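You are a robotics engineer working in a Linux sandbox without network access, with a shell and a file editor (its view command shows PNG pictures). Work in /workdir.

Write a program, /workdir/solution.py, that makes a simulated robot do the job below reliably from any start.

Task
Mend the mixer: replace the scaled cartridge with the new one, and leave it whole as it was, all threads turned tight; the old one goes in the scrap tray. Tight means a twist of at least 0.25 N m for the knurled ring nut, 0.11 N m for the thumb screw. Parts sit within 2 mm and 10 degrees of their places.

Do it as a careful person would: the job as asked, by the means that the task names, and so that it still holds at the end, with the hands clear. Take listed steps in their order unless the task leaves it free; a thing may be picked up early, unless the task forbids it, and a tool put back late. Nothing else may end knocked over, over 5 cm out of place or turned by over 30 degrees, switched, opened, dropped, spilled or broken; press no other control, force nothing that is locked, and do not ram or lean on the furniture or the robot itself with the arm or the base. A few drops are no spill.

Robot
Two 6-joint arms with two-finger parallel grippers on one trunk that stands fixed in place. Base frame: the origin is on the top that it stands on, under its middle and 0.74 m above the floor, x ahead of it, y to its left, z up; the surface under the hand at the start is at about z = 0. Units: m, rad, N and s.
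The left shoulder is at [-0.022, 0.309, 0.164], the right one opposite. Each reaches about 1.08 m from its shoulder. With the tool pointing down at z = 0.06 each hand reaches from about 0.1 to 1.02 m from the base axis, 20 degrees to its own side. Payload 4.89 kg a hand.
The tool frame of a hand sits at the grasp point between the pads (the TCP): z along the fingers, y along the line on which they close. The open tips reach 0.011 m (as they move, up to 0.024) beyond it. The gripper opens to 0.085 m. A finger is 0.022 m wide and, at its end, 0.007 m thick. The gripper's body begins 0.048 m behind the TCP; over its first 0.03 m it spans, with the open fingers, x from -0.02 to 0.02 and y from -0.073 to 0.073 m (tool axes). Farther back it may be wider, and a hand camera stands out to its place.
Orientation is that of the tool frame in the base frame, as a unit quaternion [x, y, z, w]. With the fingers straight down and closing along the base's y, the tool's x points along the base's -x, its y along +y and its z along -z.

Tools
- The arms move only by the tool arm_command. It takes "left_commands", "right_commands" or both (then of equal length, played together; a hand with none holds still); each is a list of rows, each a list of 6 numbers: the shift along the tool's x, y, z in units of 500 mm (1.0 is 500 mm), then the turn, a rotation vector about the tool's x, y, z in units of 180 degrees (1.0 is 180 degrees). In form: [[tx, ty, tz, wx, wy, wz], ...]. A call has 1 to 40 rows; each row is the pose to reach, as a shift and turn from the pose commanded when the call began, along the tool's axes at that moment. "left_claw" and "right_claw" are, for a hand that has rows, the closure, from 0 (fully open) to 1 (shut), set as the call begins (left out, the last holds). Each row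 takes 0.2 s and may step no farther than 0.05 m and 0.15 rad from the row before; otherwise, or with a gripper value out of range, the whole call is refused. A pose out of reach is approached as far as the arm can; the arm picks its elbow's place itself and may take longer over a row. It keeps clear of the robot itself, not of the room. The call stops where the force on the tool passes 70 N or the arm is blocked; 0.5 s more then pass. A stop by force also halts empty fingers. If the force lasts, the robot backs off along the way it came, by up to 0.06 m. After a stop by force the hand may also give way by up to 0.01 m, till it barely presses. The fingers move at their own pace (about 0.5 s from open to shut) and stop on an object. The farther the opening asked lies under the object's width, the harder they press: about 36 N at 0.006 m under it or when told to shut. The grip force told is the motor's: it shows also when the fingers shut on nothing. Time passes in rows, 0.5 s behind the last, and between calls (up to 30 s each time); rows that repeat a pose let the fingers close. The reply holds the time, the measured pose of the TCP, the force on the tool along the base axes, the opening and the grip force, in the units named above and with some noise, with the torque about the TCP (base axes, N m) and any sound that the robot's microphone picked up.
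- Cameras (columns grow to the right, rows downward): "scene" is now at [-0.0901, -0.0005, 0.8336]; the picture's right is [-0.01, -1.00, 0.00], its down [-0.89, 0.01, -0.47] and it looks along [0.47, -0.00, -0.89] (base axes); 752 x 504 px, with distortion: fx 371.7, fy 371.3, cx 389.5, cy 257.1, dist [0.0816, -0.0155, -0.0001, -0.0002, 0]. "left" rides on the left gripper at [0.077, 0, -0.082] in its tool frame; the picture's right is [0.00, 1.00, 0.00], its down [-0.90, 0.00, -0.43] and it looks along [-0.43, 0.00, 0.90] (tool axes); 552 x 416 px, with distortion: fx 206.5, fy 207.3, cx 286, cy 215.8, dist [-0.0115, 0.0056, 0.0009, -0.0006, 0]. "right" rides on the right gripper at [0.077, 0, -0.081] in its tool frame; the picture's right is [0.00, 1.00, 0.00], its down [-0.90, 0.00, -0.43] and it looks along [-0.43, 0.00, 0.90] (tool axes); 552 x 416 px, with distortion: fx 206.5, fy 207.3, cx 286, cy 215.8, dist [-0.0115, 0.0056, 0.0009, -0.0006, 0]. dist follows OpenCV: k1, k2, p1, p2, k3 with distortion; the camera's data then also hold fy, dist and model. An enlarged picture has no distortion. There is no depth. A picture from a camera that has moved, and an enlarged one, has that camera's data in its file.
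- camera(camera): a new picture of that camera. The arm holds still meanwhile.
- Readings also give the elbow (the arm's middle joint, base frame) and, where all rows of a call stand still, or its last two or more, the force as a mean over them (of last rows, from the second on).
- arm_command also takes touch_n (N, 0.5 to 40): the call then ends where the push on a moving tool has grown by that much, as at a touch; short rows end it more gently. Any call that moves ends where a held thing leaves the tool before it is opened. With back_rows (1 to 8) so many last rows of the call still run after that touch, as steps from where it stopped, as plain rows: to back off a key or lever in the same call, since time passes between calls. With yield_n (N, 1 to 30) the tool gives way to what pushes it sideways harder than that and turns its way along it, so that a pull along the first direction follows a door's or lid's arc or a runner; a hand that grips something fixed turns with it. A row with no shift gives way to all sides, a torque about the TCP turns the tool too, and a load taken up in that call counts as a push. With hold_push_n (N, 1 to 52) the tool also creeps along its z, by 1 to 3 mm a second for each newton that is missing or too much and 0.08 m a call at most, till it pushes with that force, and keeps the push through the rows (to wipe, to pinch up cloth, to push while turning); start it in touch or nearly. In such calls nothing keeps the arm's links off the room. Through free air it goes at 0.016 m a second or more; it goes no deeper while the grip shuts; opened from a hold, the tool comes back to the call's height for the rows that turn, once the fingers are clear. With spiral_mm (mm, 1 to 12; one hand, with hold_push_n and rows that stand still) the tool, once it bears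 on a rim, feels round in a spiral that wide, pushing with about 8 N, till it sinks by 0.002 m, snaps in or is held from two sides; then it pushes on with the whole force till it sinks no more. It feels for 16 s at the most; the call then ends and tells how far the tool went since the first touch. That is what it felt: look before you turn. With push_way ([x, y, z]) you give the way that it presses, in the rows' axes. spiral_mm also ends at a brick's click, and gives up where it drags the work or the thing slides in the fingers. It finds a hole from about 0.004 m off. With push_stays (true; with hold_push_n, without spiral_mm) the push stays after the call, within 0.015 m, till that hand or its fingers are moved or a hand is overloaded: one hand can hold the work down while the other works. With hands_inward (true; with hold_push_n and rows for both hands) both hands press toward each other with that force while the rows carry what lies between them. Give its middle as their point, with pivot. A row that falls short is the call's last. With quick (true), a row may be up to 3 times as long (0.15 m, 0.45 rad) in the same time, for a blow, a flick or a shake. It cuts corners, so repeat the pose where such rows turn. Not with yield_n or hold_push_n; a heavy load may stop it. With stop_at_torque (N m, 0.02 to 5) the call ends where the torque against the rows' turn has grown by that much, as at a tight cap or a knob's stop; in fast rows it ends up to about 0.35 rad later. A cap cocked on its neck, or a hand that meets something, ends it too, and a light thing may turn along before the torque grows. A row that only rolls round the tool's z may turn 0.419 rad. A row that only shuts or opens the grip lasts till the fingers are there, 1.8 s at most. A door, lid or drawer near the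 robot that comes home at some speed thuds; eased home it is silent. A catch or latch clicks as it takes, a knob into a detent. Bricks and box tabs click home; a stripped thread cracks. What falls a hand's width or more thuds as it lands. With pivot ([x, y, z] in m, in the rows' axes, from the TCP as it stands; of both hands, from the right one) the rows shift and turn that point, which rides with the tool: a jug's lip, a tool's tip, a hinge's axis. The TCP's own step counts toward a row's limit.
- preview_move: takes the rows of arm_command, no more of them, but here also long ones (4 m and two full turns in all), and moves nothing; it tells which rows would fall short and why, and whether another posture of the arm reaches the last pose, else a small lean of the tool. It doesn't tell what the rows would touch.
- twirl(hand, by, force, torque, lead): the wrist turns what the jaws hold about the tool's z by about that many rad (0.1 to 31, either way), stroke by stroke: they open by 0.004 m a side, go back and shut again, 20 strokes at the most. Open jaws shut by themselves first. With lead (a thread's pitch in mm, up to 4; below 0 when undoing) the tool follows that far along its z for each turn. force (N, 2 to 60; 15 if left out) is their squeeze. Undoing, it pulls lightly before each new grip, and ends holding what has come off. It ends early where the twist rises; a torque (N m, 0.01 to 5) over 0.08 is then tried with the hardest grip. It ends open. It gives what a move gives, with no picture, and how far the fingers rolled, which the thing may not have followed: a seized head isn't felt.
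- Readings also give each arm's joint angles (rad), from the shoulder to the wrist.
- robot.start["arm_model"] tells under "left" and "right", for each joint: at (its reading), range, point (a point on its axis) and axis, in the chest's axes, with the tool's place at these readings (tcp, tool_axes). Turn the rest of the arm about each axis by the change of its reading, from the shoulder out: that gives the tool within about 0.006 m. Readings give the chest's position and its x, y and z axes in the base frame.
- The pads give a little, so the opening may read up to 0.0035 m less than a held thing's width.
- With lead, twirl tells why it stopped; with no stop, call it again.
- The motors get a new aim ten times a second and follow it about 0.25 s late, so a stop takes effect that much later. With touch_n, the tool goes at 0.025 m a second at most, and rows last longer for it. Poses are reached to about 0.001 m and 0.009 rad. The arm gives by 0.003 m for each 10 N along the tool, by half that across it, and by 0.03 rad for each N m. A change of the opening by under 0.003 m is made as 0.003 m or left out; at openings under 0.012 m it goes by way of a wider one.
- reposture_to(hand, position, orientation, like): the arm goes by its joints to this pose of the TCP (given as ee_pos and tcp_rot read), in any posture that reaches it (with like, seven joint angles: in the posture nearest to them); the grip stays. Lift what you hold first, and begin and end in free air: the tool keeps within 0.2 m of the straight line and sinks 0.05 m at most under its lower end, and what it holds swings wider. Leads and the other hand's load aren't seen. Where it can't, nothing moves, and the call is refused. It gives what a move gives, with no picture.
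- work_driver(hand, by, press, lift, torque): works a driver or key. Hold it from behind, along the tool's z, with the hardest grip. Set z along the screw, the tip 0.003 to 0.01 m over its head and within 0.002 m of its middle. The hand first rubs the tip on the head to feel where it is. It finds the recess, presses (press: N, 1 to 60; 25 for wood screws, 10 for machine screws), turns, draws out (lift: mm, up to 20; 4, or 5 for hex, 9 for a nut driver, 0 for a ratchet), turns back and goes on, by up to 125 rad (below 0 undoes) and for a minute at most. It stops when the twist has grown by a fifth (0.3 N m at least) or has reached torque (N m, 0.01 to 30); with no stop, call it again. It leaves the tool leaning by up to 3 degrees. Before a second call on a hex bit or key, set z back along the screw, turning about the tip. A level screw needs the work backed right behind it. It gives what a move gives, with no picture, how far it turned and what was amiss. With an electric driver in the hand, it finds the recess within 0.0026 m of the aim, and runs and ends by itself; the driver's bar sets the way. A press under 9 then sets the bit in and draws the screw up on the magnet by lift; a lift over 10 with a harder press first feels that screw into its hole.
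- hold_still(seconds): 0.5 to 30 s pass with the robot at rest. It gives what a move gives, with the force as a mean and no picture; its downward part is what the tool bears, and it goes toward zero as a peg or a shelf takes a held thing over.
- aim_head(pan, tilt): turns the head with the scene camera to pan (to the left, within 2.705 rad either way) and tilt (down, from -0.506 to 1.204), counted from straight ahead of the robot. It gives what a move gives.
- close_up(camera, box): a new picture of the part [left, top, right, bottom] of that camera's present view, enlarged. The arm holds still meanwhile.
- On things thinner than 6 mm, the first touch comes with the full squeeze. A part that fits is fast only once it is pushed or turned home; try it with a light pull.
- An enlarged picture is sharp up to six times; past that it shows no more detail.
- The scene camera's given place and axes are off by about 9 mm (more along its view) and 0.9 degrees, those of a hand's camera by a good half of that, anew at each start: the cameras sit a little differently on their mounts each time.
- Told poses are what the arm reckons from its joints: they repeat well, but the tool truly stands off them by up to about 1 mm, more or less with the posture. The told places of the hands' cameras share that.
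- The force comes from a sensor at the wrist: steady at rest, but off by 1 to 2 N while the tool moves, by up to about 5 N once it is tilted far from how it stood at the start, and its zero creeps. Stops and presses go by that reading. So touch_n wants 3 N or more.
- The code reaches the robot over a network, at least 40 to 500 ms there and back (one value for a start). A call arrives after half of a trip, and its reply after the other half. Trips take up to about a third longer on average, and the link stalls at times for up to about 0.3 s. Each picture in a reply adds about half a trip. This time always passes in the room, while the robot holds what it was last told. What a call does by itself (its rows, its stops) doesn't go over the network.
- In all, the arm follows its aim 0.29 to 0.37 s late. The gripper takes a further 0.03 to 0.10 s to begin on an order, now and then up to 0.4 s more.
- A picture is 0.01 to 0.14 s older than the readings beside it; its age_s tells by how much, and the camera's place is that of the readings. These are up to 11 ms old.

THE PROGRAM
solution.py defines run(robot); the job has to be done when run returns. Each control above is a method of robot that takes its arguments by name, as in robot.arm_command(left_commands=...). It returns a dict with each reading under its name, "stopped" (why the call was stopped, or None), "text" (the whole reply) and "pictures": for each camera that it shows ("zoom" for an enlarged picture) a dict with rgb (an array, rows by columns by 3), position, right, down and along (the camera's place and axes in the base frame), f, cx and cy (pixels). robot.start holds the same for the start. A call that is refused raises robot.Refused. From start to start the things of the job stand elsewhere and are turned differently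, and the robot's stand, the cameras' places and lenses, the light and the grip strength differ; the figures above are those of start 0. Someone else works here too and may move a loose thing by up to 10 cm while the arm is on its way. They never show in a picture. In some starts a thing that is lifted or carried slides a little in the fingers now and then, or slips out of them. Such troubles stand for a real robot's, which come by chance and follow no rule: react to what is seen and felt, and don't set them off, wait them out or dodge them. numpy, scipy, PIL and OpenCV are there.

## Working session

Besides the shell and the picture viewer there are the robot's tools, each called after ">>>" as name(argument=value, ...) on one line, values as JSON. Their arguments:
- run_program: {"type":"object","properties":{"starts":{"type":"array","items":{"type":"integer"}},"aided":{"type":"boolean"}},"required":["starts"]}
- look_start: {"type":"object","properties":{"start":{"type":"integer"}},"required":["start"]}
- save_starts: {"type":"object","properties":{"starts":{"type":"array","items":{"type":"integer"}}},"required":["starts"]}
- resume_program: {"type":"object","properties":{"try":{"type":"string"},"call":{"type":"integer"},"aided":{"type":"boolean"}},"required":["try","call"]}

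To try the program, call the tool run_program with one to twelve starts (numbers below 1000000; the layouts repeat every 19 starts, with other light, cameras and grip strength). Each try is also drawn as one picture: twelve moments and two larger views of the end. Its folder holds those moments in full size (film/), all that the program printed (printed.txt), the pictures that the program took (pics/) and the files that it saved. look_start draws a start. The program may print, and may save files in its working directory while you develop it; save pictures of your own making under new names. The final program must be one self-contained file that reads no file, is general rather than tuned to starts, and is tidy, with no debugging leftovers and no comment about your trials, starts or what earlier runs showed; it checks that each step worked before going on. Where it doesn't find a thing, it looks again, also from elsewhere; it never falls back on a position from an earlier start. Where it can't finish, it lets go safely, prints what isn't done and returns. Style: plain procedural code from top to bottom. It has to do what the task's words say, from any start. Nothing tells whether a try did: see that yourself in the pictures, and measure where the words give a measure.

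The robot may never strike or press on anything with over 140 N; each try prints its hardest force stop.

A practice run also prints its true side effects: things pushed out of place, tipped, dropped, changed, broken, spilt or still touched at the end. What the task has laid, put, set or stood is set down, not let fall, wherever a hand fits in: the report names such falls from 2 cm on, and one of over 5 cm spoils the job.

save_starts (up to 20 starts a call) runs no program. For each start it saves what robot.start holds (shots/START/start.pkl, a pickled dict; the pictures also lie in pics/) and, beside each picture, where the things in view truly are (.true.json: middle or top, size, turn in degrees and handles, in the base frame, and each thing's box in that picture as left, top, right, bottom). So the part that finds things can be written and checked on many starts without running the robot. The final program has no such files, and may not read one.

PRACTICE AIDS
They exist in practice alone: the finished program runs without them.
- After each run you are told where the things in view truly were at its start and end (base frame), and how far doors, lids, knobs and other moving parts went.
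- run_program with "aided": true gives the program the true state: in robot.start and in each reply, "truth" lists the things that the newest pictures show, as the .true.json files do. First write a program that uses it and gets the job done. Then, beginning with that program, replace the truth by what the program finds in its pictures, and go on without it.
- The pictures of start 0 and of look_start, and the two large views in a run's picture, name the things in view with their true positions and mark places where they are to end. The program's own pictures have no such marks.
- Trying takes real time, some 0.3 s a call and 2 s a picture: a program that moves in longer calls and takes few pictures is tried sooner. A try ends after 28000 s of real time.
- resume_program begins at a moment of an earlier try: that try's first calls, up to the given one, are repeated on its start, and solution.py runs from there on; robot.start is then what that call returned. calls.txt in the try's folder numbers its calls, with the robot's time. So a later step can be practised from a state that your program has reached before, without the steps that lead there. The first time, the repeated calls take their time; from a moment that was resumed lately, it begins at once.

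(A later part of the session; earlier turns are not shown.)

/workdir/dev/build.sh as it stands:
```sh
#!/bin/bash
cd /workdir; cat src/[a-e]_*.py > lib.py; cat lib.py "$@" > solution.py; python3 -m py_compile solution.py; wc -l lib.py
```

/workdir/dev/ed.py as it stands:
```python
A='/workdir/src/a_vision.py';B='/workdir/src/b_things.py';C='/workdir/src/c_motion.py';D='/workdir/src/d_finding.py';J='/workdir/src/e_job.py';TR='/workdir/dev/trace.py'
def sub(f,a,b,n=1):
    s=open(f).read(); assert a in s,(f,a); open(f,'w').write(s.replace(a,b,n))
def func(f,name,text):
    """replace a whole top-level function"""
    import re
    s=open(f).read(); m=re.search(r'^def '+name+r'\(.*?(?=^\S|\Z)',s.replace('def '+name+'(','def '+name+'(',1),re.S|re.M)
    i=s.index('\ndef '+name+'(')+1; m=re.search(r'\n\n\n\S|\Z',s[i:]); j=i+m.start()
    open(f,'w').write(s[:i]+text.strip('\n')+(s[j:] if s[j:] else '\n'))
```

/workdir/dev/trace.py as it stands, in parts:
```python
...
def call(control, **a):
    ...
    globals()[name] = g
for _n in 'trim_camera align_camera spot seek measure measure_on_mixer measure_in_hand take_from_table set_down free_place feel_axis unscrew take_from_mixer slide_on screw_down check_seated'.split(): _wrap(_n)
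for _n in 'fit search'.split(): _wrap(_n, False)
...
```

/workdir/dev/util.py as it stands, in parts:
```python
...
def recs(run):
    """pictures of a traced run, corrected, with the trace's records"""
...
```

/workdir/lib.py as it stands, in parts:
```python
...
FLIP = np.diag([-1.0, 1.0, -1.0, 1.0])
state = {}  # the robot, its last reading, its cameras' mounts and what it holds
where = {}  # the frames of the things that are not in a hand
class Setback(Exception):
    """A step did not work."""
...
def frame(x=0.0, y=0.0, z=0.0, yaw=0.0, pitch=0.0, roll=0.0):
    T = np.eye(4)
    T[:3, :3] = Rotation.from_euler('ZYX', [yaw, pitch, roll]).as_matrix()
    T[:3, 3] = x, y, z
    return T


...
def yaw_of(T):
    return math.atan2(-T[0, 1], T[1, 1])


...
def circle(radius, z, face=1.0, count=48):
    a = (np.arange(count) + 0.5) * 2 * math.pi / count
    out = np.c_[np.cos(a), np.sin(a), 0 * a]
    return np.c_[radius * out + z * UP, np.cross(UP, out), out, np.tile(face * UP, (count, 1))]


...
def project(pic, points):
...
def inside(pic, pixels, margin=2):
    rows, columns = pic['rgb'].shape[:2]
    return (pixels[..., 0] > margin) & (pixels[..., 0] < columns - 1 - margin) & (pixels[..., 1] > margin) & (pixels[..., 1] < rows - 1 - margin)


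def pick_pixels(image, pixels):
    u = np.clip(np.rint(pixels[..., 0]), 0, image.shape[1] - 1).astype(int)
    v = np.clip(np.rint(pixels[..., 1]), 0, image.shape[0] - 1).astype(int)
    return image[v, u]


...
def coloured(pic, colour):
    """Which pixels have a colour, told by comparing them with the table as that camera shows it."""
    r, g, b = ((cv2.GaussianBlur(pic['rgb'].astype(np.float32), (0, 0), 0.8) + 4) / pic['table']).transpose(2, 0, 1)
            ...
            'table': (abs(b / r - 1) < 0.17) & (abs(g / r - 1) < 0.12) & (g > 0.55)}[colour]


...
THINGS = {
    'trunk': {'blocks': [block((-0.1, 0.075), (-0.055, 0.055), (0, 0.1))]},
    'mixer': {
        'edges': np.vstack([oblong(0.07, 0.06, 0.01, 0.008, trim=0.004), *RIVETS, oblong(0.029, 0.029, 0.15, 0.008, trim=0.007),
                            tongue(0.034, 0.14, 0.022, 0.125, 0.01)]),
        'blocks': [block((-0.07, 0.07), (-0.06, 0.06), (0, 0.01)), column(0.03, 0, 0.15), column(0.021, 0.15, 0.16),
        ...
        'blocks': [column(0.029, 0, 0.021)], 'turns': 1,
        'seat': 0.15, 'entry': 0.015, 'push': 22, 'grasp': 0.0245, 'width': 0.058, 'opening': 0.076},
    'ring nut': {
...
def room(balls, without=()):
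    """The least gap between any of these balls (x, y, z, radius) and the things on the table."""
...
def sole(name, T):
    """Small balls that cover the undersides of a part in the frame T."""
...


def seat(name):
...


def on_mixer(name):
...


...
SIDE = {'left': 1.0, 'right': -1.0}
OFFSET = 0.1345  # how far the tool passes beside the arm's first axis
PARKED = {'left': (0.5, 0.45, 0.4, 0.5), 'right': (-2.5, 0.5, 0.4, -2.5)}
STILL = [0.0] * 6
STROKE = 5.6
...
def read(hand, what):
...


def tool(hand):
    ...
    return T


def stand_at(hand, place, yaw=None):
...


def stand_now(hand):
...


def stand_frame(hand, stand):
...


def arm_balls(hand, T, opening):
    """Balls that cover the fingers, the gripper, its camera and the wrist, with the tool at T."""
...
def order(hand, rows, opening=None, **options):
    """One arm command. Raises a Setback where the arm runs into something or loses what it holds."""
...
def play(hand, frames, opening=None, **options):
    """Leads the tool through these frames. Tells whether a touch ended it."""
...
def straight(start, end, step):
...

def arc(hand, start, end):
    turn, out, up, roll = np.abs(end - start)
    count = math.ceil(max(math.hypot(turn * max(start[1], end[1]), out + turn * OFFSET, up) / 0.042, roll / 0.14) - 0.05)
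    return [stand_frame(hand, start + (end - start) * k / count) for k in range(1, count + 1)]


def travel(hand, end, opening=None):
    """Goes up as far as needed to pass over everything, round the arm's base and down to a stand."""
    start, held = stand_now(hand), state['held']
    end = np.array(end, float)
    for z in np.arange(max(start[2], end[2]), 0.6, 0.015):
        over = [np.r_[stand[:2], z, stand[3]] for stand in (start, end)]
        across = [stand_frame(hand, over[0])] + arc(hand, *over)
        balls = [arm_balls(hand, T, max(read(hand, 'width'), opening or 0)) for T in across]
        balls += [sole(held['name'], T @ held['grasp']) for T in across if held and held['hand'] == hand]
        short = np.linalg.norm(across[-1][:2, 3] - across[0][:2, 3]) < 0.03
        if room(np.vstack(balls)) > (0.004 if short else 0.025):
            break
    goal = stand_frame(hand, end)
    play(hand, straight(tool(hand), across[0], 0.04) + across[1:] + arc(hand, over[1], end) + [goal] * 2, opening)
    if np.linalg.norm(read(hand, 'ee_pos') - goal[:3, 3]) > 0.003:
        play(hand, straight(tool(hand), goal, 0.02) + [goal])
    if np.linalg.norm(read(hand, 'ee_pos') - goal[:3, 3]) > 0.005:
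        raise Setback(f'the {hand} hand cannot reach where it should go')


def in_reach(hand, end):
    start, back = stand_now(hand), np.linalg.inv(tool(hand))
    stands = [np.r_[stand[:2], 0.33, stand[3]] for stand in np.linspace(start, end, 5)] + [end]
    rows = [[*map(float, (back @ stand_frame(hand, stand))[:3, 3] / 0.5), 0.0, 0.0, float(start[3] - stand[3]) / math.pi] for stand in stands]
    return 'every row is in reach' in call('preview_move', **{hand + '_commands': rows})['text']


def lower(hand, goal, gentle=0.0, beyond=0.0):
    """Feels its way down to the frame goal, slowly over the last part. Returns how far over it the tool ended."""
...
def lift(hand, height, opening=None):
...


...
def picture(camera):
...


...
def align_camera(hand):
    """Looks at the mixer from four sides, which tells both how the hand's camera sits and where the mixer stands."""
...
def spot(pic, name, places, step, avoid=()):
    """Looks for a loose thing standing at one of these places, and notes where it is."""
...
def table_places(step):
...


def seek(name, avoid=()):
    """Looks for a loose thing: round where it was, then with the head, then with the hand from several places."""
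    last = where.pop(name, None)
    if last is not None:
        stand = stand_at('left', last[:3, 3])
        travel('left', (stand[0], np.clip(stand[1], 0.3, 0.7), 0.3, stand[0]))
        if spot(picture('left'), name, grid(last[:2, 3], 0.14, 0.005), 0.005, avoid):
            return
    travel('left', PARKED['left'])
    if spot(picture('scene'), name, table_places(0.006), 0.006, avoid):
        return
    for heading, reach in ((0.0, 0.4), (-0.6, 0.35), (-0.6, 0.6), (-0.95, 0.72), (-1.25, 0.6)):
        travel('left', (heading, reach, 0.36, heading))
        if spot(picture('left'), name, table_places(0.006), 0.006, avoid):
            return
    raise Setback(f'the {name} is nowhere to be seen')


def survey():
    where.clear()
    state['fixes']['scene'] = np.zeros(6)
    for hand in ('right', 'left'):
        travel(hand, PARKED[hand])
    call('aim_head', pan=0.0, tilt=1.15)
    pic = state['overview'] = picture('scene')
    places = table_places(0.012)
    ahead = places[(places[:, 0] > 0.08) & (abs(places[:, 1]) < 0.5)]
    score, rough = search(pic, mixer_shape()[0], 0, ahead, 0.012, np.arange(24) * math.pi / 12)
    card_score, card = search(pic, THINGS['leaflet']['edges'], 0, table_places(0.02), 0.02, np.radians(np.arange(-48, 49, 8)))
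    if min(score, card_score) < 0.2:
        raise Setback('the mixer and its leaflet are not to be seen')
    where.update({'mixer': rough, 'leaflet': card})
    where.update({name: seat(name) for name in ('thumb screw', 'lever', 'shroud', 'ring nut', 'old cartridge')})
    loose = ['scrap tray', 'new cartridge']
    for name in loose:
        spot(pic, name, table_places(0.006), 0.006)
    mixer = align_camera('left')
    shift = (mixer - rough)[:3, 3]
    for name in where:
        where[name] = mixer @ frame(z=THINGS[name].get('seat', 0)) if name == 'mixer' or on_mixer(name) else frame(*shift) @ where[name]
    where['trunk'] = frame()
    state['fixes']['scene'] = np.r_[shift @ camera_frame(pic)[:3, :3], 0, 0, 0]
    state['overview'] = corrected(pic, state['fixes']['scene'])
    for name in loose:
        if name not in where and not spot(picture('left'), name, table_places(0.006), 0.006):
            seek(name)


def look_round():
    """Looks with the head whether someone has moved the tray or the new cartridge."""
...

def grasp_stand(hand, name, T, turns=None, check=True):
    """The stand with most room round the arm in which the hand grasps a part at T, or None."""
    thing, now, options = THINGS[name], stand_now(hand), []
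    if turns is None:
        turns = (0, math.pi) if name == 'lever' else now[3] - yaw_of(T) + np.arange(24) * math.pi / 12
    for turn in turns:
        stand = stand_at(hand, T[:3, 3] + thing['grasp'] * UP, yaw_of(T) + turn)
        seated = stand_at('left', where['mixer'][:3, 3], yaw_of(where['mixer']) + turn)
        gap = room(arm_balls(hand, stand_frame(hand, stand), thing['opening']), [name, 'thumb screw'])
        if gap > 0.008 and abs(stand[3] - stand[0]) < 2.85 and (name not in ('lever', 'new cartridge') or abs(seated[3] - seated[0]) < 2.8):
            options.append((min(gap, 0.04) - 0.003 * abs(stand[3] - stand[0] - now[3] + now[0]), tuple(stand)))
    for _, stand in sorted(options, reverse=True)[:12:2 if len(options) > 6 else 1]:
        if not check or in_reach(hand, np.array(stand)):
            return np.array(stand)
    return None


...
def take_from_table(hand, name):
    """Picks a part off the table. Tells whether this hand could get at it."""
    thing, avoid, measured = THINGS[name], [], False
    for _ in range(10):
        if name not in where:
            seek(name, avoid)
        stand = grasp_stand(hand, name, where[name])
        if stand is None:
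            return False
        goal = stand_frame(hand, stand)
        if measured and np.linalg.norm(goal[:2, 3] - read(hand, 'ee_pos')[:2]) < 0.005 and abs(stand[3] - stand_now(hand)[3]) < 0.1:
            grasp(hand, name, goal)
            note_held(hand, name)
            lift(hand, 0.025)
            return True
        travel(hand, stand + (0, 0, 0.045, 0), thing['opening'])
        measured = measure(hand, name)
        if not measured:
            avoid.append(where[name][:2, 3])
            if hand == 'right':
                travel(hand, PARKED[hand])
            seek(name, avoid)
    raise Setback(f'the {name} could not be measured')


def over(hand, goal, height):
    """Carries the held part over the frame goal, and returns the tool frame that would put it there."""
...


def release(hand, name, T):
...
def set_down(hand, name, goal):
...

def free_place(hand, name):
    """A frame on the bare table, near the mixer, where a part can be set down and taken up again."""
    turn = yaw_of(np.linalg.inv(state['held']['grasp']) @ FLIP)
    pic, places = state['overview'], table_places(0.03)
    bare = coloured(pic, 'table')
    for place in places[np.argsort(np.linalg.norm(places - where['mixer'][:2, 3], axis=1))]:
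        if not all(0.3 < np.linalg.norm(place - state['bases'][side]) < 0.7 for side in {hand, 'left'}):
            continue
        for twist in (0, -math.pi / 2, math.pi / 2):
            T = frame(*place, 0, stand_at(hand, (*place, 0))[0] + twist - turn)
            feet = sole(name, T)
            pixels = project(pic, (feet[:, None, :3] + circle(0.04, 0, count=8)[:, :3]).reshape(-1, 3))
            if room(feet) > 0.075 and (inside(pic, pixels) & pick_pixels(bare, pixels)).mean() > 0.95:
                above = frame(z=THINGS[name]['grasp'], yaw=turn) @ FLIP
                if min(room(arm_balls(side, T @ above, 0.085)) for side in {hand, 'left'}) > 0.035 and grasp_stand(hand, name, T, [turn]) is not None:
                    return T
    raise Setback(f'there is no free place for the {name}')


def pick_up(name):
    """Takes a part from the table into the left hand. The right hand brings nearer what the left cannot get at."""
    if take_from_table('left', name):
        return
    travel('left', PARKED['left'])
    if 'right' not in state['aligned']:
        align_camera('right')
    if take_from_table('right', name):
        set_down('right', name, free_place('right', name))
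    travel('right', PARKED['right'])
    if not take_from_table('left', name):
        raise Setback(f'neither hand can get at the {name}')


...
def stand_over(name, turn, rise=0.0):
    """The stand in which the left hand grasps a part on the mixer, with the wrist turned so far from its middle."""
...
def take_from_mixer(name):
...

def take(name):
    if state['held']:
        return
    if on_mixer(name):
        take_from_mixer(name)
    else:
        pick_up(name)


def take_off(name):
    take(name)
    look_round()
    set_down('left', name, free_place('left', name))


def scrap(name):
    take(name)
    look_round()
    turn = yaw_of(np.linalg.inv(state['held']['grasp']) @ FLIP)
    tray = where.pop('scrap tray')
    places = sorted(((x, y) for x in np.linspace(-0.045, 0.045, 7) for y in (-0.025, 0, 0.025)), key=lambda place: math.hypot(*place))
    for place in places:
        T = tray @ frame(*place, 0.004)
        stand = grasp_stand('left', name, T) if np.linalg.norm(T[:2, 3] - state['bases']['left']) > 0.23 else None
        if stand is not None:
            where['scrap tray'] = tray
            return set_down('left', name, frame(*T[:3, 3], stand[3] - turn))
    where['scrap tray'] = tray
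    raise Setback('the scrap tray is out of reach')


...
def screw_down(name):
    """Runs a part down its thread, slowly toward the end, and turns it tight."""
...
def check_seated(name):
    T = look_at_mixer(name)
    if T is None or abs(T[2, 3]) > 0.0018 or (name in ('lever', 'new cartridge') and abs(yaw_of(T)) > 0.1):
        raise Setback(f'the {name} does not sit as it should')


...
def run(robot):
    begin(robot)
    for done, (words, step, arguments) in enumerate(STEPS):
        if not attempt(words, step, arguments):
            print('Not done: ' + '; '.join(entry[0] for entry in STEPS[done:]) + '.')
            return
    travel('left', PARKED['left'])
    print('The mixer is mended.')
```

View /workdir/runs/025_start1/film.png

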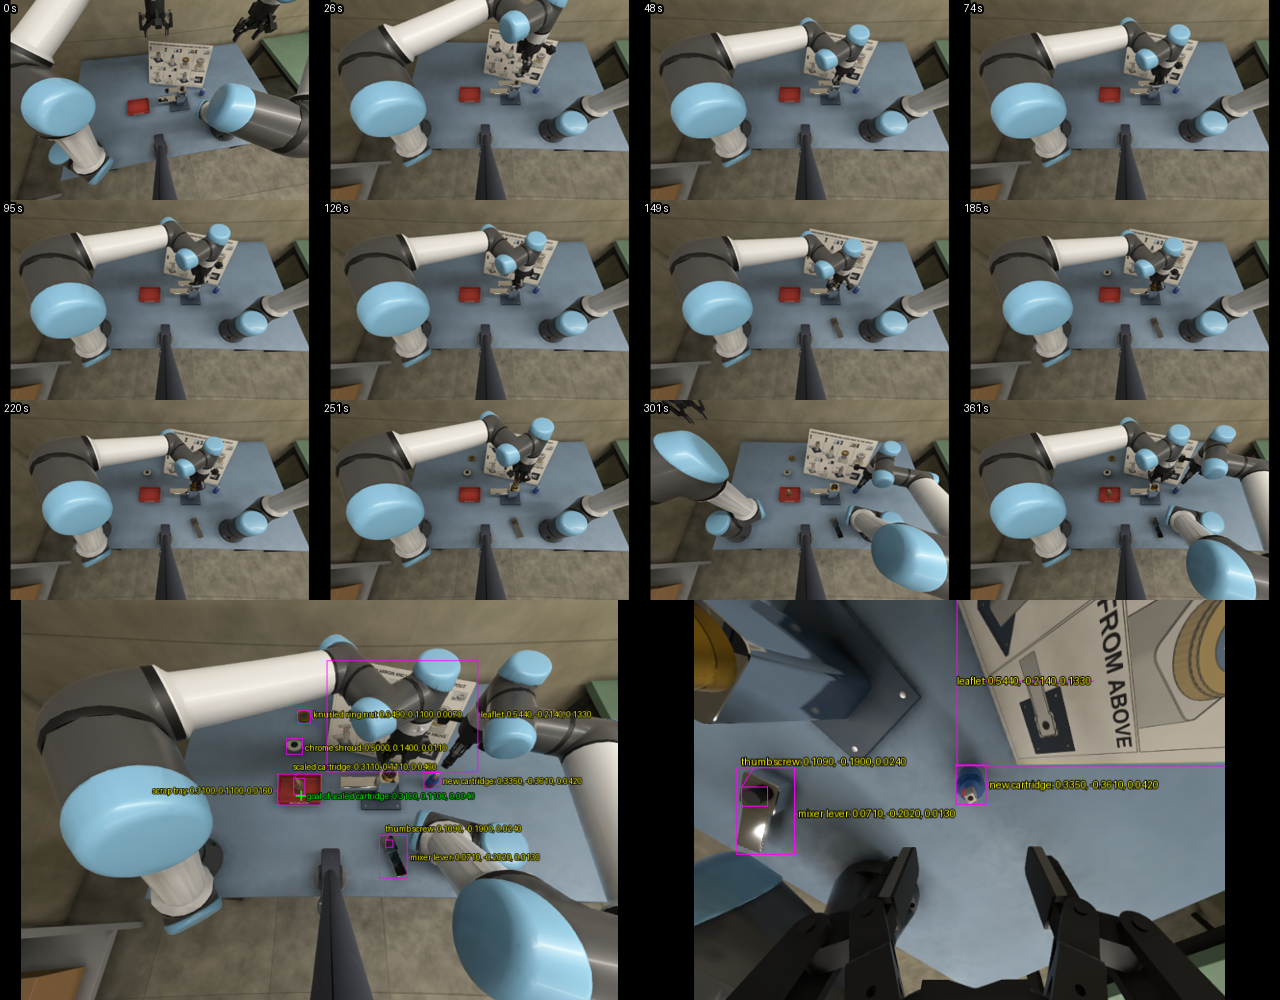

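```bash
cd /workdir && python3 - <<'E'
import sys; sys.path.insert(0,'/workdir/dev')
from ed import *
func(C,'travel','''
def route(hand, end, opening):
    """The frames that lead round the arm's base to a stand, up over whatever is on the way and down again."""
    start, held = stand_now(hand), state['held']
    load = held if held and held['hand'] == hand else None
    turn, out, _, roll = np.abs(end - start)
    length = math.hypot(turn * max(start[1], end[1]), out + turn * OFFSET)
    stands = np.linspace(start, end, 1 + max(1, math.ceil(max(length / 0.034, roll / 0.135))))
    needed = []
    for heading, reach, _, yaw in stands:
        T = stand_frame(hand, (heading, reach, 0, yaw))
        balls = np.vstack([arm_balls(hand, T, max(read(hand, 'width'), opening or 0))] + ([sole(load['name'], T @ load['grasp'])] if load else []))
        z = min(start[2], end[2]) if length < 0.03 else 0.11 - (balls[:, 2] - balls[:, 3]).min()
        while z < 0.6 and room(balls + (0, 0, z, 0)) < (0.004 if length < 0.03 else 0.025):
            z += 0.005 if length < 0.03 else 0.015
        needed.append(z)
    needed = np.r_[start[2], np.maximum(needed[:-1], needed[1:]), end[2]]
    needed = np.maximum(needed[:-1], needed[1:])
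    heights = np.minimum(np.maximum.accumulate(needed), np.maximum.accumulate(needed[::-1])[::-1])
    stands[:, 2] = (heights - 0.024 * np.abs(np.arange(len(stands))[:, None] - np.arange(len(stands)))).max(1)
    frames = [stand_frame(hand, stand) for stand in stands]
    return straight(tool(hand), frames[0], 0.04) + frames[1:] + straight(frames[-1], stand_frame(hand, end), 0.04)


def travel(hand, end, opening=None):
    other = 'left' if hand == 'right' else 'right'
    if end is not PARKED[hand] and np.abs(stand_now(other) - PARKED[other]).max() > 0.05:
        travel(other, PARKED[other])
    frames = route(hand, np.array(end, float), opening)
    goal = frames[-1]
    play(hand, frames + [goal] * 2, opening)
    if np.linalg.norm(read(hand, 'ee_pos') - goal[:3, 3]) > 0.003:
        play(hand, straight(tool(hand), goal, 0.02) + [goal] * 2)
    if np.linalg.norm(read(hand, 'ee_pos') - goal[:3, 3]) > 0.005:
        raise Setback(f'the {hand} hand cannot reach where it should go')
''')
s=open(C).read(); i=s.index('def arc('); j=s.index('def route('); open(C,'w').write(s[:i]+s[j:])
func(C,'in_reach','''
def in_reach(hand, end, opening):
    """Tells whether the hand can go to a stand from a little over it."""
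    frames = route(hand, end + (0, 0, 0.045, 0), opening) + [stand_frame(hand, end)]
    rolls = -np.unwrap([yaw_of(T) for T in [tool(hand)] + frames])
    rows = [[*map(float, (np.linalg.inv(tool(hand)) @ T)[:3, 3] / 0.5), 0.0, 0.0, float(roll - rolls[0]) / math.pi] for T, roll in zip(frames, rolls[1:])]
    return 'every row is in reach' in call('preview_move', **{hand + '_commands': rows[::-1 - len(rows) // 30][::-1]})['text']
''')
sub(J,"in_reach(hand, np.array(stand))","in_reach(hand, np.array(stand), thing['opening'])")
sub(J,"def grasp_stand(hand, name, T, turns=None, check=True):","def grasp_stand(hand, name, T, turns=None):")
sub(J,"if not check or in_reach","if in_reach")
sub(J,"seated = stand_at('left', where","seated = stand_at(hand, where")
func(J,'free_place','''
def free_place(hand, name):
    """A frame on the bare table, near the mixer, where a part can be set down and taken up again."""
    turn = yaw_of(np.linalg.inv(state['held']['grasp']) @ FLIP)
    pic, places = state['overview'], table_places(0.02)
    bare = coloured(pic, 'table')
    for place in places[np.argsort(np.linalg.norm(places - where['mixer'][:2, 3], axis=1))]:
        if not 0.3 < np.linalg.norm(place - state['bases'][hand]) < 0.7 or room(np.array([(*place, 0, 0.02)])) < 0.06:
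            continue
        for twist in (0, -math.pi / 2, math.pi / 2):
            T = frame(*place, 0, stand_at(hand, (*place, 0))[0] + twist - turn)
            feet = sole(name, T)
            pixels = project(pic, (feet[:, None, :3] + circle(0.04, 0, count=8)[:, :3]).reshape(-1, 3))
            if room(feet) > 0.06 and (inside(pic, pixels) & pick_pixels(bare, pixels)).mean() > 0.95:
                above = frame(z=THINGS[name]['grasp'], yaw=turn) @ FLIP
                if room(arm_balls(hand, T @ above, 0.085)) > 0.035 and grasp_stand(hand, name, T, [turn]) is not None:
                    return T
    raise Setback(f'there is no free place for the {name}')
''')
func(J,'pick_up','''
def pick_up(name):
    """Takes a part from the table, with the right hand if the left cannot get at it."""
    for hand in SIDE:
        if hand not in state['aligned']:
            align_camera(hand)
        if take_from_table(hand, name):
            return
    raise Setback(f'neither hand can get at the {name}')
''')
sub(J,"""            if hand == 'right':
                travel(hand, PARKED[hand])
""","")
func(J,'take','''
def take(name):
    """Gets a part into a hand, and tells which."""
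    if on_mixer(name):
        take_from_mixer(name)
    elif not state['held']:
        pick_up(name)
    return state['held']['hand']
''')
func(J,'take_off','''
def take_off(name):
    hand = take(name)
    look_round()
    set_down(hand, name, free_place(hand, name))
''')
sub(J,"""def scrap(name):
    take(name)""","""def scrap(name):
    hand = take(name)""")
sub(J,"grasp_stand('left', name, T) if np.linalg.norm(T[:2, 3] - state['bases']['left']) > 0.23","grasp_stand(hand, name, T) if np.linalg.norm(T[:2, 3] - state['bases'][hand]) > 0.23")
sub(J,"return set_down('left', name, frame","return set_down(hand, name, frame")
func(J,'push','''
def push(hand, force, rows=None, **options):
    order(hand, rows or [STILL] * 6, hold_push_n=force, **options)
''')
func(J,'slide_on','''
def slide_on(hand, name):
    """Lowers the held part onto its seat, or onto the mouth of its thread, and lets go of it there."""
    thing, keyed = THINGS[name], name in ('lever', 'new cartridge')
    goal = frame(z=thing.get('thread', 0)) @ seat(name)
    if not keyed:
        turn = yaw_of(np.linalg.inv(state['held']['grasp']) @ FLIP)
        goal = frame(*goal[:3, 3], stand_at(hand, goal[:3, 3])[3] + (STROKE / 2 if 'pitch' in thing else 0) - turn)
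    T = over(hand, goal, max(0.207 - goal[2, 3], 0.03) if 'cartridge' not in name else thing['entry'] + 0.02)

    def height():
        return read(hand, 'ee_pos')[2] - T[2, 3]

    lower(hand, T, thing['entry'] - thing.get('thread', 0) + 0.004, 0.002)
    for remedy in ('spiral', 'wiggle', 'spiral', None):
        last = math.inf
        while last - height() > 0.002 and height() > 0.002:
            last = height()
            push(hand, 8)
        if height() < 0.003:
            push(hand, thing['push'])
            release(hand, name, goal)
            return lift(hand, 0.04)
        if remedy == 'spiral':
            push(hand, 8, [STILL] * 2, spiral_mm=4)
        elif remedy == 'wiggle' and keyed:
            push(hand, 6, [[0, 0, 0, 0, 0, 0.12 * math.sin(k * math.pi / 10) / math.pi] for k in range(1, 21)])
    lift(hand, thing['entry'] - height() + 0.015)
    raise Setback(f'the {name} does not go on')


def press_home(name):
    """Presses on a part with both fingertips, so that it snaps on."""
    now = stand_now('left')
    stand = stand_over(name, np.clip(now[3] - now[0], -2.8, 2.8), 0.018)
    travel('left', stand + (0, 0, 0.015, 0), 0.034)
    lower('left', stand_frame('left', stand), 0.007, 0.003)
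    push('left', 32)
    lift('left', 0.04)
''')
sub(J,"""    take(name)
    slide_on(name)
    if 'pitch' in THINGS[name]:
        screw_down(name)
""","""    slide_on(take(name), name)
    if 'pitch' in THINGS[name]:
        screw_down(name)
    if name == 'shroud':
        press_home(name)
""")
sub(B,"'entry': 0.015, 'push': 22,","'entry': 0.015, 'push': 10,")
sub(J,"abs(T[2, 3]) > 0.0018","abs(T[2, 3]) > (0.0022 if 'cartridge' in name else 0.0013)")
sub(D,"""    travel('left', PARKED['left'])
    if spot(picture('scene')""","""    park()
    if spot(picture('scene')""")
sub(D,"""    for hand in ('right', 'left'):
        travel(hand, PARKED[hand])
""","""    park()
""")
sub(J,"    travel('left', PARKED['left'])\n    print('The","    park()\n    print('The")
sub(C,"def in_reach(",'''def park():
    for hand in ('right', 'left'):
        if not parked(hand):
            travel(hand, PARKED[hand])


def in_reach(''')
sub(C,"""def travel(hand, end, opening=None):
    other = 'left' if hand == 'right' else 'right'
    if end is not PARKED[hand] and np.abs(stand_now(other) - PARKED[other]).max() > 0.05:
""","""def parked(hand):
    return np.abs(stand_now(hand) - PARKED[hand]).max() < 0.05


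def travel(hand, end, opening=None):
    \"\"\"Goes to a stand, once the other arm is out of the way.\"\"\"
    other = 'left' if hand == 'right' else 'right'
    if end is not PARKED[hand] and not parked(other):
""")
sub(TR,"screw_down check_seated","screw_down press_home check_seated")
E
grep -n "arc(" src/*.py; dev/build.sh dev/trace.py; cat > t8.py <<'E'
import sys,time; sys.path.insert(0,'dev')
from util import *; import lib; from lib import *
np.set_printoptions(precision=3,suppress=True,linewidth=160)
D=recs('025_start1'); r=[r for r in D if r['caller'] and r['caller'][0]=='measure_in_hand'][3]
where.update(r['where']); state['held']=None; state['bases']={'left':np.array([-0.022,0.309])}
lib.read=lambda h,w:0.05
def test(a,b):
    lib.stand_now=lambda h:a; lib.tool=lambda h:stand_frame(h,a)
    t=time.time(); F=route('left',b,0.05); P=np.array([T[:3,3] for T in [stand_frame('left',a)]+F]); print(len(F),time.time()-t,np.linalg.norm(np.diff(P,axis=0),axis=1).max()); print(P.T)
test(stand_at('left',(0.31,0.11,0.127)),stand_at('left',(0.336,-0.361,0.122)))
test(stand_at('left',(0.295,-0.18,0.232)),stand_at('left',(0.295,-0.18,0.21))+(0,0,0,1))
test(stand_at('left',(0.295,-0.18,0.232)),stand_at('left',(0.295,-0.18,0.26)))
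E
python3 t8.py
```

```text
1107 lib.py
24 0.011347770690917969 0.02910938869897201
[[ 0.31   0.31   0.32   0.33   0.339  0.348  0.356  0.362  0.368  0.374  0.378  0.381  0.384  0.385  0.385  0.385  0.383  0.38   0.375  0.37   0.363  0.355
   0.346  0.336  0.336]
 [ 0.11   0.11   0.096  0.08   0.064  0.047  0.029  0.01  -0.009 -0.029 -0.05  -0.071 -0.093 -0.116 -0.139 -0.162 -0.186 -0.211 -0.235 -0.26  -0.285 -0.31
  -0.336 -0.361 -0.361]
 [ 0.127  0.134  0.134  0.134  0.134  0.134  0.134  0.134  0.134  0.134  0.134  0.134  0.149  0.149  0.149  0.149  0.149  0.149  0.134  0.134  0.134  0.134
   0.134  0.134  0.122]]
10 0.004088401794433594 0.02200000000000002
[[ 0.295  0.295  0.295  0.295  0.295  0.295  0.295  0.295  0.295  0.295  0.295]
 [-0.18  -0.18  -0.18  -0.18  -0.18  -0.18  -0.18  -0.18  -0.18  -0.18  -0.18 ]
 [ 0.232  0.232  0.21   0.21   0.21   0.21   0.21   0.21   0.21   0.21   0.21 ]]
3 0.0011894702911376953 0.023999999999999994
[[ 0.295  0.295  0.295  0.295]
 [-0.18  -0.18  -0.18  -0.18 ]
 [ 0.232  0.236  0.26   0.26 ]]
```

```bash
cd /workdir && python3 - <<'E'
import sys; sys.path.insert(0,'/workdir/dev')
from ed import *
sub(C,"""    for heading, reach, _, yaw in stands:
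""","""    for share, (heading, reach, _, yaw) in zip(np.linspace(0, 1, len(stands)), stands):
""")
sub(C,"""        while z < 0.6 and room(balls + (0, 0, z, 0)) < (0.004 if length < 0.03 else 0.025):
            z += 0.005 if length < 0.03 else 0.015
""","""        margin = 0.004 if length < 0.03 else min(0.02 + 0.3 * length * min(share, 1 - share), 0.045)
        while z < 0.6 and room(balls + (0, 0, z, 0)) < margin:
            z += 0.006
""")
E
dev/build.sh dev/trace.py; python3 t8.py | head -7
```

```text
1108 lib.py
24 0.04296088218688965 0.035327713699896825
[[ 0.31   0.31   0.32   0.33   0.339  0.348  0.356  0.362  0.368  0.374  0.378  0.381  0.384  0.385  0.385  0.385  0.383  0.38   0.375  0.37   0.363  0.355
   0.346  0.336  0.336]
 [ 0.11   0.11   0.096  0.08   0.064  0.047  0.029  0.01  -0.009 -0.029 -0.05  -0.071 -0.093 -0.116 -0.139 -0.162 -0.186 -0.211 -0.235 -0.26  -0.285 -0.31
  -0.336 -0.361 -0.361]
 [ 0.127  0.134  0.134  0.134  0.152  0.176  0.182  0.188  0.188  0.188  0.188  0.188  0.2    0.2    0.2    0.206  0.206  0.206  0.206  0.182  0.158  0.146
   0.146  0.14   0.122]]
```

>>> run_program(starts=[1,2,4,6,7,9,10,13], aided=true)

```text
start 1: the program ran to its end; ended at 797 s after 326 calls; force stops 0; side effects: none; picture: runs/026_start1/film.png
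truly, at the start (base frame, m): new cartridge middle [0.336, -0.361, 0.042], turned -16.0 degrees; mixer lever middle [0.295, -0.14, 0.188], turned -90.0 degrees; chrome shroud middle [0.295, -0.18, 0.161], turned -90.0 degrees; thumb screw middle [0.295, -0.18, 0.199], turned -90.0 degrees; scrap top [0.31, 0.11, 0.004], turned -90.0 degrees; leaflet middle [0.544, -0.214, 0.133], turned -106.0 degrees
truly, at the end (base frame, m): new cartridge middle [0.295, -0.18, 0.153], turned -90.0 degrees; mixer lever middle [0.102, -0.194, 0.013], turned 20.0 degrees; knurled ring nut middle [0.295, -0.18, 0.158], turned -47.0 degrees; chrome shroud middle [0.16, 0.099, 0.011], turned 98.0 degrees; thumb screw middle [0.139, -0.18, 0.024], turned -178.0 degrees; scaled cartridge middle [0.312, 0.111, 0.046], turned -59.0 degrees; scrap top [0.31, 0.11, 0.004], turned -90.0 degrees; leaflet middle [0.544, -0.214, 0.133], turned -106.0 degrees; scrap tray middle [0.31, 0.11, 0.016], turned -90.0 degrees
While trying to fit the ring nut and turn it tight: the ring nut does not sit as it should.
While trying to fit the ring nut and turn it tight: the ring nut does not sit as it should.
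While trying to fit the ring nut and turn it tight: the ring nut does not sit as it should.
While trying to fit the ring nut and turn it tight: the ring nut does not sit as it should.
Not done: fit the ring nut and turn it tight; fit the shroud; fit the lever; turn the thumb screw tight.
calls 326 time 796.5

start 2: the program ran to its end; ended at 885 s after 391 calls; force stops 0; side effects: none; picture: runs/026_start2/film.png
truly, at the start (base frame, m): new cartridge middle [0.042, -0.172, 0.042], turned -144.0 degrees; mixer lever middle [0.145, 0.009, 0.188], turned -90.0 degrees; chrome shroud middle [0.145, -0.03, 0.161], turned -90.0 degrees; thumb screw middle [0.145, -0.03, 0.199], turned -90.0 degrees; scrap top [0.16, 0.26, 0.004], turned -90.0 degrees; leaflet middle [0.476, -0.072, 0.133], turned -79.0 degrees
truly, at the end (base frame, m): new cartridge middle [0.145, -0.03, 0.153], turned -91.0 degrees; mixer lever middle [0.218, -0.183, 0.013], turned -157.0 degrees; knurled ring nut middle [0.145, -0.03, 0.158], turned 158.0 degrees; chrome shroud middle [0.145, -0.03, 0.161], turned 62.0 degrees; thumb screw middle [0.181, -0.199, 0.024], turned 9.0 degrees; scaled cartridge middle [0.19, 0.218, 0.046], turned -62.0 degrees; scrap top [0.16, 0.26, 0.004], turned -90.0 degrees; leaflet middle [0.476, -0.072, 0.133], turned -79.0 degrees; scrap tray middle [0.16, 0.26, 0.016], turned -90.0 degrees
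While trying to fit the ring nut and turn it tight: the ring nut does not sit as it should.
While trying to fit the ring nut and turn it tight: the ring nut does not sit as it should.
While trying to fit the ring nut and turn it tight: the ring nut does not sit as it should.
While trying to fit the shroud: stopped in row 4 (left hand): the held thing left the tool; the commanded pose is now the measured one.
While trying to fit the shroud: stopped in row 4 (left hand): the held thing left the tool; the commanded pose is now the measured one.
While trying to fit the shroud: stopped in row 3 (left hand): the held thing left the tool; the commanded pose is now the measured one.
While trying to fit the shroud: the shroud does not sit as it should.
Not done: fit the shroud; fit the lever; turn the thumb screw tight.
calls 391 time 885.1

start 4: the program ran to its end; ended at 529 s after 234 calls; force stops 0; side effects: none; picture: runs/026_start4/film.png
truly, at the start (base frame, m): new cartridge middle [0.177, -0.255, 0.042], turned -88.0 degrees; mixer lever middle [0.195, 0.009, 0.188], turned -90.0 degrees; chrome shroud middle [0.195, -0.03, 0.161], turned -90.0 degrees; thumb screw middle [0.195, -0.03, 0.199], turned -90.0 degrees; scrap top [0.21, 0.26, 0.004], turned -90.0 degrees; leaflet middle [0.405, -0.105, 0.133], turned -90.0 degrees
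truly, at the end (base frame, m): new cartridge middle [0.195, -0.03, 0.153], turned -88.0 degrees; mixer lever middle [0.022, -0.229, 0.013], turned 12.0 degrees; knurled ring nut middle [0.195, -0.03, 0.158], turned 107.0 degrees; chrome shroud middle [0.195, -0.03, 0.161], turned 147.0 degrees; thumb screw middle [0.062, -0.22, 0.024], turned 176.0 degrees; scaled cartridge middle [0.227, 0.253, 0.046], turned -45.0 degrees; scrap top [0.21, 0.26, 0.004], turned -90.0 degrees; leaflet middle [0.405, -0.105, 0.133], turned -90.0 degrees; scrap tray middle [0.21, 0.26, 0.016], turned -90.0 degrees
While trying to fit the shroud: stopped in row 4 (left hand): the held thing left the tool; the commanded pose is now the measured one.
While trying to fit the shroud: stopped in row 4 (left hand): the held thing left the tool; the commanded pose is now the measured one.
While trying to fit the shroud: stopped in row 4 (left hand): the held thing left the tool; the commanded pose is now the measured one.
While trying to fit the shroud: stopped in row 4 (left hand): the held thing left the tool; the commanded pose is now the measured one.
Not done: fit the shroud; fit the lever; turn the thumb screw tight.
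calls 234 time 528.6

start 6: the program ran to its end; ended at 500 s after 241 calls; force stops 0; side effects: none; picture: runs/026_start6/film.png
truly, at the start (base frame, m): new cartridge middle [0.408, -0.014, 0.042], turned -66.0 degrees; mixer lever middle [0.295, -0.041, 0.188], turned -90.0 degrees; chrome shroud middle [0.295, -0.08, 0.161], turned -90.0 degrees; thumb screw middle [0.295, -0.08, 0.199], turned -90.0 degrees; scrap top [0.31, 0.21, 0.004], turned -90.0 degrees; leaflet middle [0.585, -0.054, 0.133], turned -87.0 degrees
truly, at the end (base frame, m): new cartridge middle [0.295, -0.08, 0.153], turned -90.0 degrees; mixer lever middle [0.105, -0.156, 0.013], turned 22.0 degrees; knurled ring nut middle [0.295, -0.08, 0.158], turned -136.0 degrees; chrome shroud middle [0.295, -0.08, 0.161], turned 64.0 degrees; thumb screw middle [0.142, -0.141, 0.024], turned -174.0 degrees; scaled cartridge middle [0.316, 0.207, 0.046], turned -57.0 degrees; scrap top [0.31, 0.21, 0.004], turned -90.0 degrees; leaflet middle [0.585, -0.054, 0.133], turned -87.0 degrees; scrap tray middle [0.31, 0.21, 0.016], turned -90.0 degrees
While trying to fit the shroud: stopped in row 4 (left hand): the held thing left the tool; the commanded pose is now the measured one.
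While trying to fit the shroud: stopped in row 4 (left hand): the held thing left the tool; the commanded pose is now the measured one.
While trying to fit the shroud: stopped in row 4 (left hand): the held thing left the tool; the commanded pose is now the measured one.
While trying to fit the shroud: stopped in row 4 (left hand): the held thing left the tool; the commanded pose is now the measured one.
Not done: fit the shroud; fit the lever; turn the thumb screw tight.
calls 241 time 499.8

start 7: the program ran to its end; ended at 714 s after 310 calls; force stops 0; side effects: none; picture: runs/026_start7/film.png
truly, at the start (base frame, m): new cartridge middle [0.4, 0.042, 0.042], turned 3.0 degrees; mixer lever middle [0.295, 0.06, 0.188], turned -90.0 degrees; chrome shroud middle [0.295, 0.02, 0.161], turned -90.0 degrees; thumb screw middle [0.295, 0.02, 0.199], turned -90.0 degrees; scrap top [0.31, 0.31, 0.004], turned -90.0 degrees; leaflet middle [0.585, -0.082, 0.133], turned -74.0 degrees
truly, at the end (base frame, m): new cartridge middle [0.295, 0.02, 0.153], turned -92.0 degrees; mixer lever middle [0.35, -0.168, 0.013], turned 42.0 degrees; knurled ring nut middle [0.295, 0.02, 0.158], turned 153.0 degrees; chrome shroud middle [0.295, 0.02, 0.161], turned 30.0 degrees; thumb screw middle [0.38, -0.141, 0.024], turned -154.0 degrees; scaled cartridge middle [0.305, 0.303, 0.046], turned -45.0 degrees; scrap top [0.31, 0.31, 0.004], turned -90.0 degrees; leaflet middle [0.585, -0.082, 0.133], turned -74.0 degrees; scrap tray middle [0.31, 0.31, 0.016], turned -90.0 degrees
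While trying to fit the new cartridge: the new cartridge slipped out of the fingers.
While trying to fit the ring nut and turn it tight: the ring nut does not sit as it should.
While trying to fit the shroud: stopped in row 3 (left hand): the held thing left the tool; the commanded pose is now the measured one.
While trying to fit the shroud: the shroud does not sit as it should.
While trying to fit the shroud: stopped in row 4 (left hand): the held thing left the tool; the commanded pose is now the measured one.
While trying to fit the shroud: stopped in row 4 (left hand): the held thing left the tool; the commanded pose is now the measured one.
Not done: fit the shroud; fit the lever; turn the thumb screw tight.
calls 310 time 713.6

start 9: the program ran to its end; ended at 712 s after 289 calls; force stops 0; side effects: none; picture: runs/026_start9/film.png
truly, at the start (base frame, m): new cartridge middle [0.436, -0.289, 0.042], turned -174.0 degrees; mixer lever middle [0.295, -0.14, 0.188], turned -90.0 degrees; chrome shroud middle [0.295, -0.18, 0.161], turned -90.0 degrees; thumb screw middle [0.295, -0.18, 0.199], turned -90.0 degrees; scrap top [0.31, 0.11, 0.004], turned -90.0 degrees; leaflet middle [0.552, -0.025, 0.133], turned -106.0 degrees; scrap tray middle [0.31, 0.11, 0.016], turned -90.0 degrees
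truly, at the end (base frame, m): new cartridge middle [0.295, -0.18, 0.153], turned -91.0 degrees; mixer lever middle [0.102, -0.194, 0.013], turned 20.0 degrees; knurled ring nut middle [0.295, -0.18, 0.158], turned 92.0 degrees; chrome shroud middle [0.16, 0.1, 0.011], turned 98.0 degrees; thumb screw middle [0.139, -0.181, 0.024], turned -178.0 degrees; scaled cartridge middle [0.315, 0.105, 0.046], turned -61.0 degrees; scrap top [0.31, 0.11, 0.004], turned -90.0 degrees; leaflet middle [0.552, -0.025, 0.133], turned -106.0 degrees; scrap tray middle [0.31, 0.11, 0.016], turned -90.0 degrees
While trying to fit the ring nut and turn it tight: the fingers did not get the ring nut.
While trying to fit the ring nut and turn it tight: the ring nut does not sit as it should.
While trying to fit the ring nut and turn it tight: the ring nut does not sit as it should.
While trying to fit the ring nut and turn it tight: the ring nut does not sit as it should.
Not done: fit the ring nut and turn it tight; fit the shroud; fit the lever; turn the thumb screw tight.
calls 289 time 711.8

start 10: the program ran to its end; ended at 341 s after 176 calls; force stops 0; side effects: none; picture: runs/026_start10/film.png
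truly, at the start (base frame, m): new cartridge middle [0.213, -0.364, 0.042], turned 124.0 degrees; mixer lever middle [0.195, -0.09, 0.188], turned -90.0 degrees; chrome shroud middle [0.195, -0.13, 0.161], turned -90.0 degrees; thumb screw middle [0.195, -0.13, 0.199], turned -90.0 degrees; scrap top [0.21, 0.16, 0.004], turned -90.0 degrees; leaflet middle [0.483, -0.192, 0.133], turned -78.0 degrees
truly, at the end (base frame, m): new cartridge middle [0.159, -0.392, 0.018], turned -21.0 degrees; mixer lever middle [0.003, -0.187, 0.013], turned 11.0 degrees; knurled ring nut middle [0.361, 0.239, 0.007], turned 3.0 degrees; chrome shroud middle [0.382, 0.099, 0.011], turned -145.0 degrees; thumb screw middle [0.042, -0.179, 0.024], turned 176.0 degrees; scaled cartridge middle [0.211, 0.155, 0.046], turned -60.0 degrees; scrap top [0.21, 0.16, 0.004], turned -90.0 degrees; leaflet middle [0.483, -0.192, 0.133], turned -78.0 degrees; scrap tray middle [0.21, 0.16, 0.016], turned -90.0 degrees
While trying to fit the new cartridge: neither hand can get at the new cartridge.
While trying to fit the new cartridge: neither hand can get at the new cartridge.
While trying to fit the new cartridge: neither hand can get at the new cartridge.
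While trying to fit the new cartridge: neither hand can get at the new cartridge.
Not done: fit the new cartridge; fit the ring nut and turn it tight; fit the shroud; fit the lever; turn the thumb screw tight.
calls 176 time 324.3

start 13: the program ran to its end; ended at 184 s after 76 calls; force stops 0; side effects: none; picture: runs/026_start13/film.png
truly, at the start (base frame, m): new cartridge middle [0.117, -0.271, 0.042], turned 18.0 degrees; mixer lever middle [0.245, -0.041, 0.188], turned -90.0 degrees; chrome shroud middle [0.245, -0.08, 0.161], turned -90.0 degrees; thumb screw middle [0.245, -0.08, 0.199], turned -90.0 degrees; scrap top [0.26, 0.21, 0.004], turned -90.0 degrees; leaflet middle [0.447, -0.061, 0.133], turned -89.0 degrees
truly, at the end (base frame, m): new cartridge middle [0.162, -0.269, 0.018], turned 104.0 degrees; mixer lever middle [0.085, -0.094, 0.013], turned -5.0 degrees; chrome shroud middle [0.245, -0.08, 0.161], turned -90.0 degrees; thumb screw middle [0.11, -0.216, 0.008], turned -96.0 degrees; scaled cartridge middle [0.245, -0.08, 0.153], turned -90.0 degrees; scrap top [0.26, 0.21, 0.004], turned -90.0 degrees; leaflet middle [0.447, -0.061, 0.133], turned -89.0 degrees; scrap tray middle [0.26, 0.21, 0.016], turned -90.0 degrees
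While trying to take off the lever: the lever slipped out of the fingers.
While trying to take off the lever: the fingers did not get the lever.
While trying to take off the lever: the fingers did not get the lever.
While trying to take off the lever: the fingers did not get the lever.
Not done: take off the lever; take off the shroud; take off the ring nut; put the old cartridge in the scrap tray; fit the new cartridge; fit the ring nut and turn it tight; fit the shroud; fit the lever; turn the thumb screw tight.
calls 76 time 183.9
```

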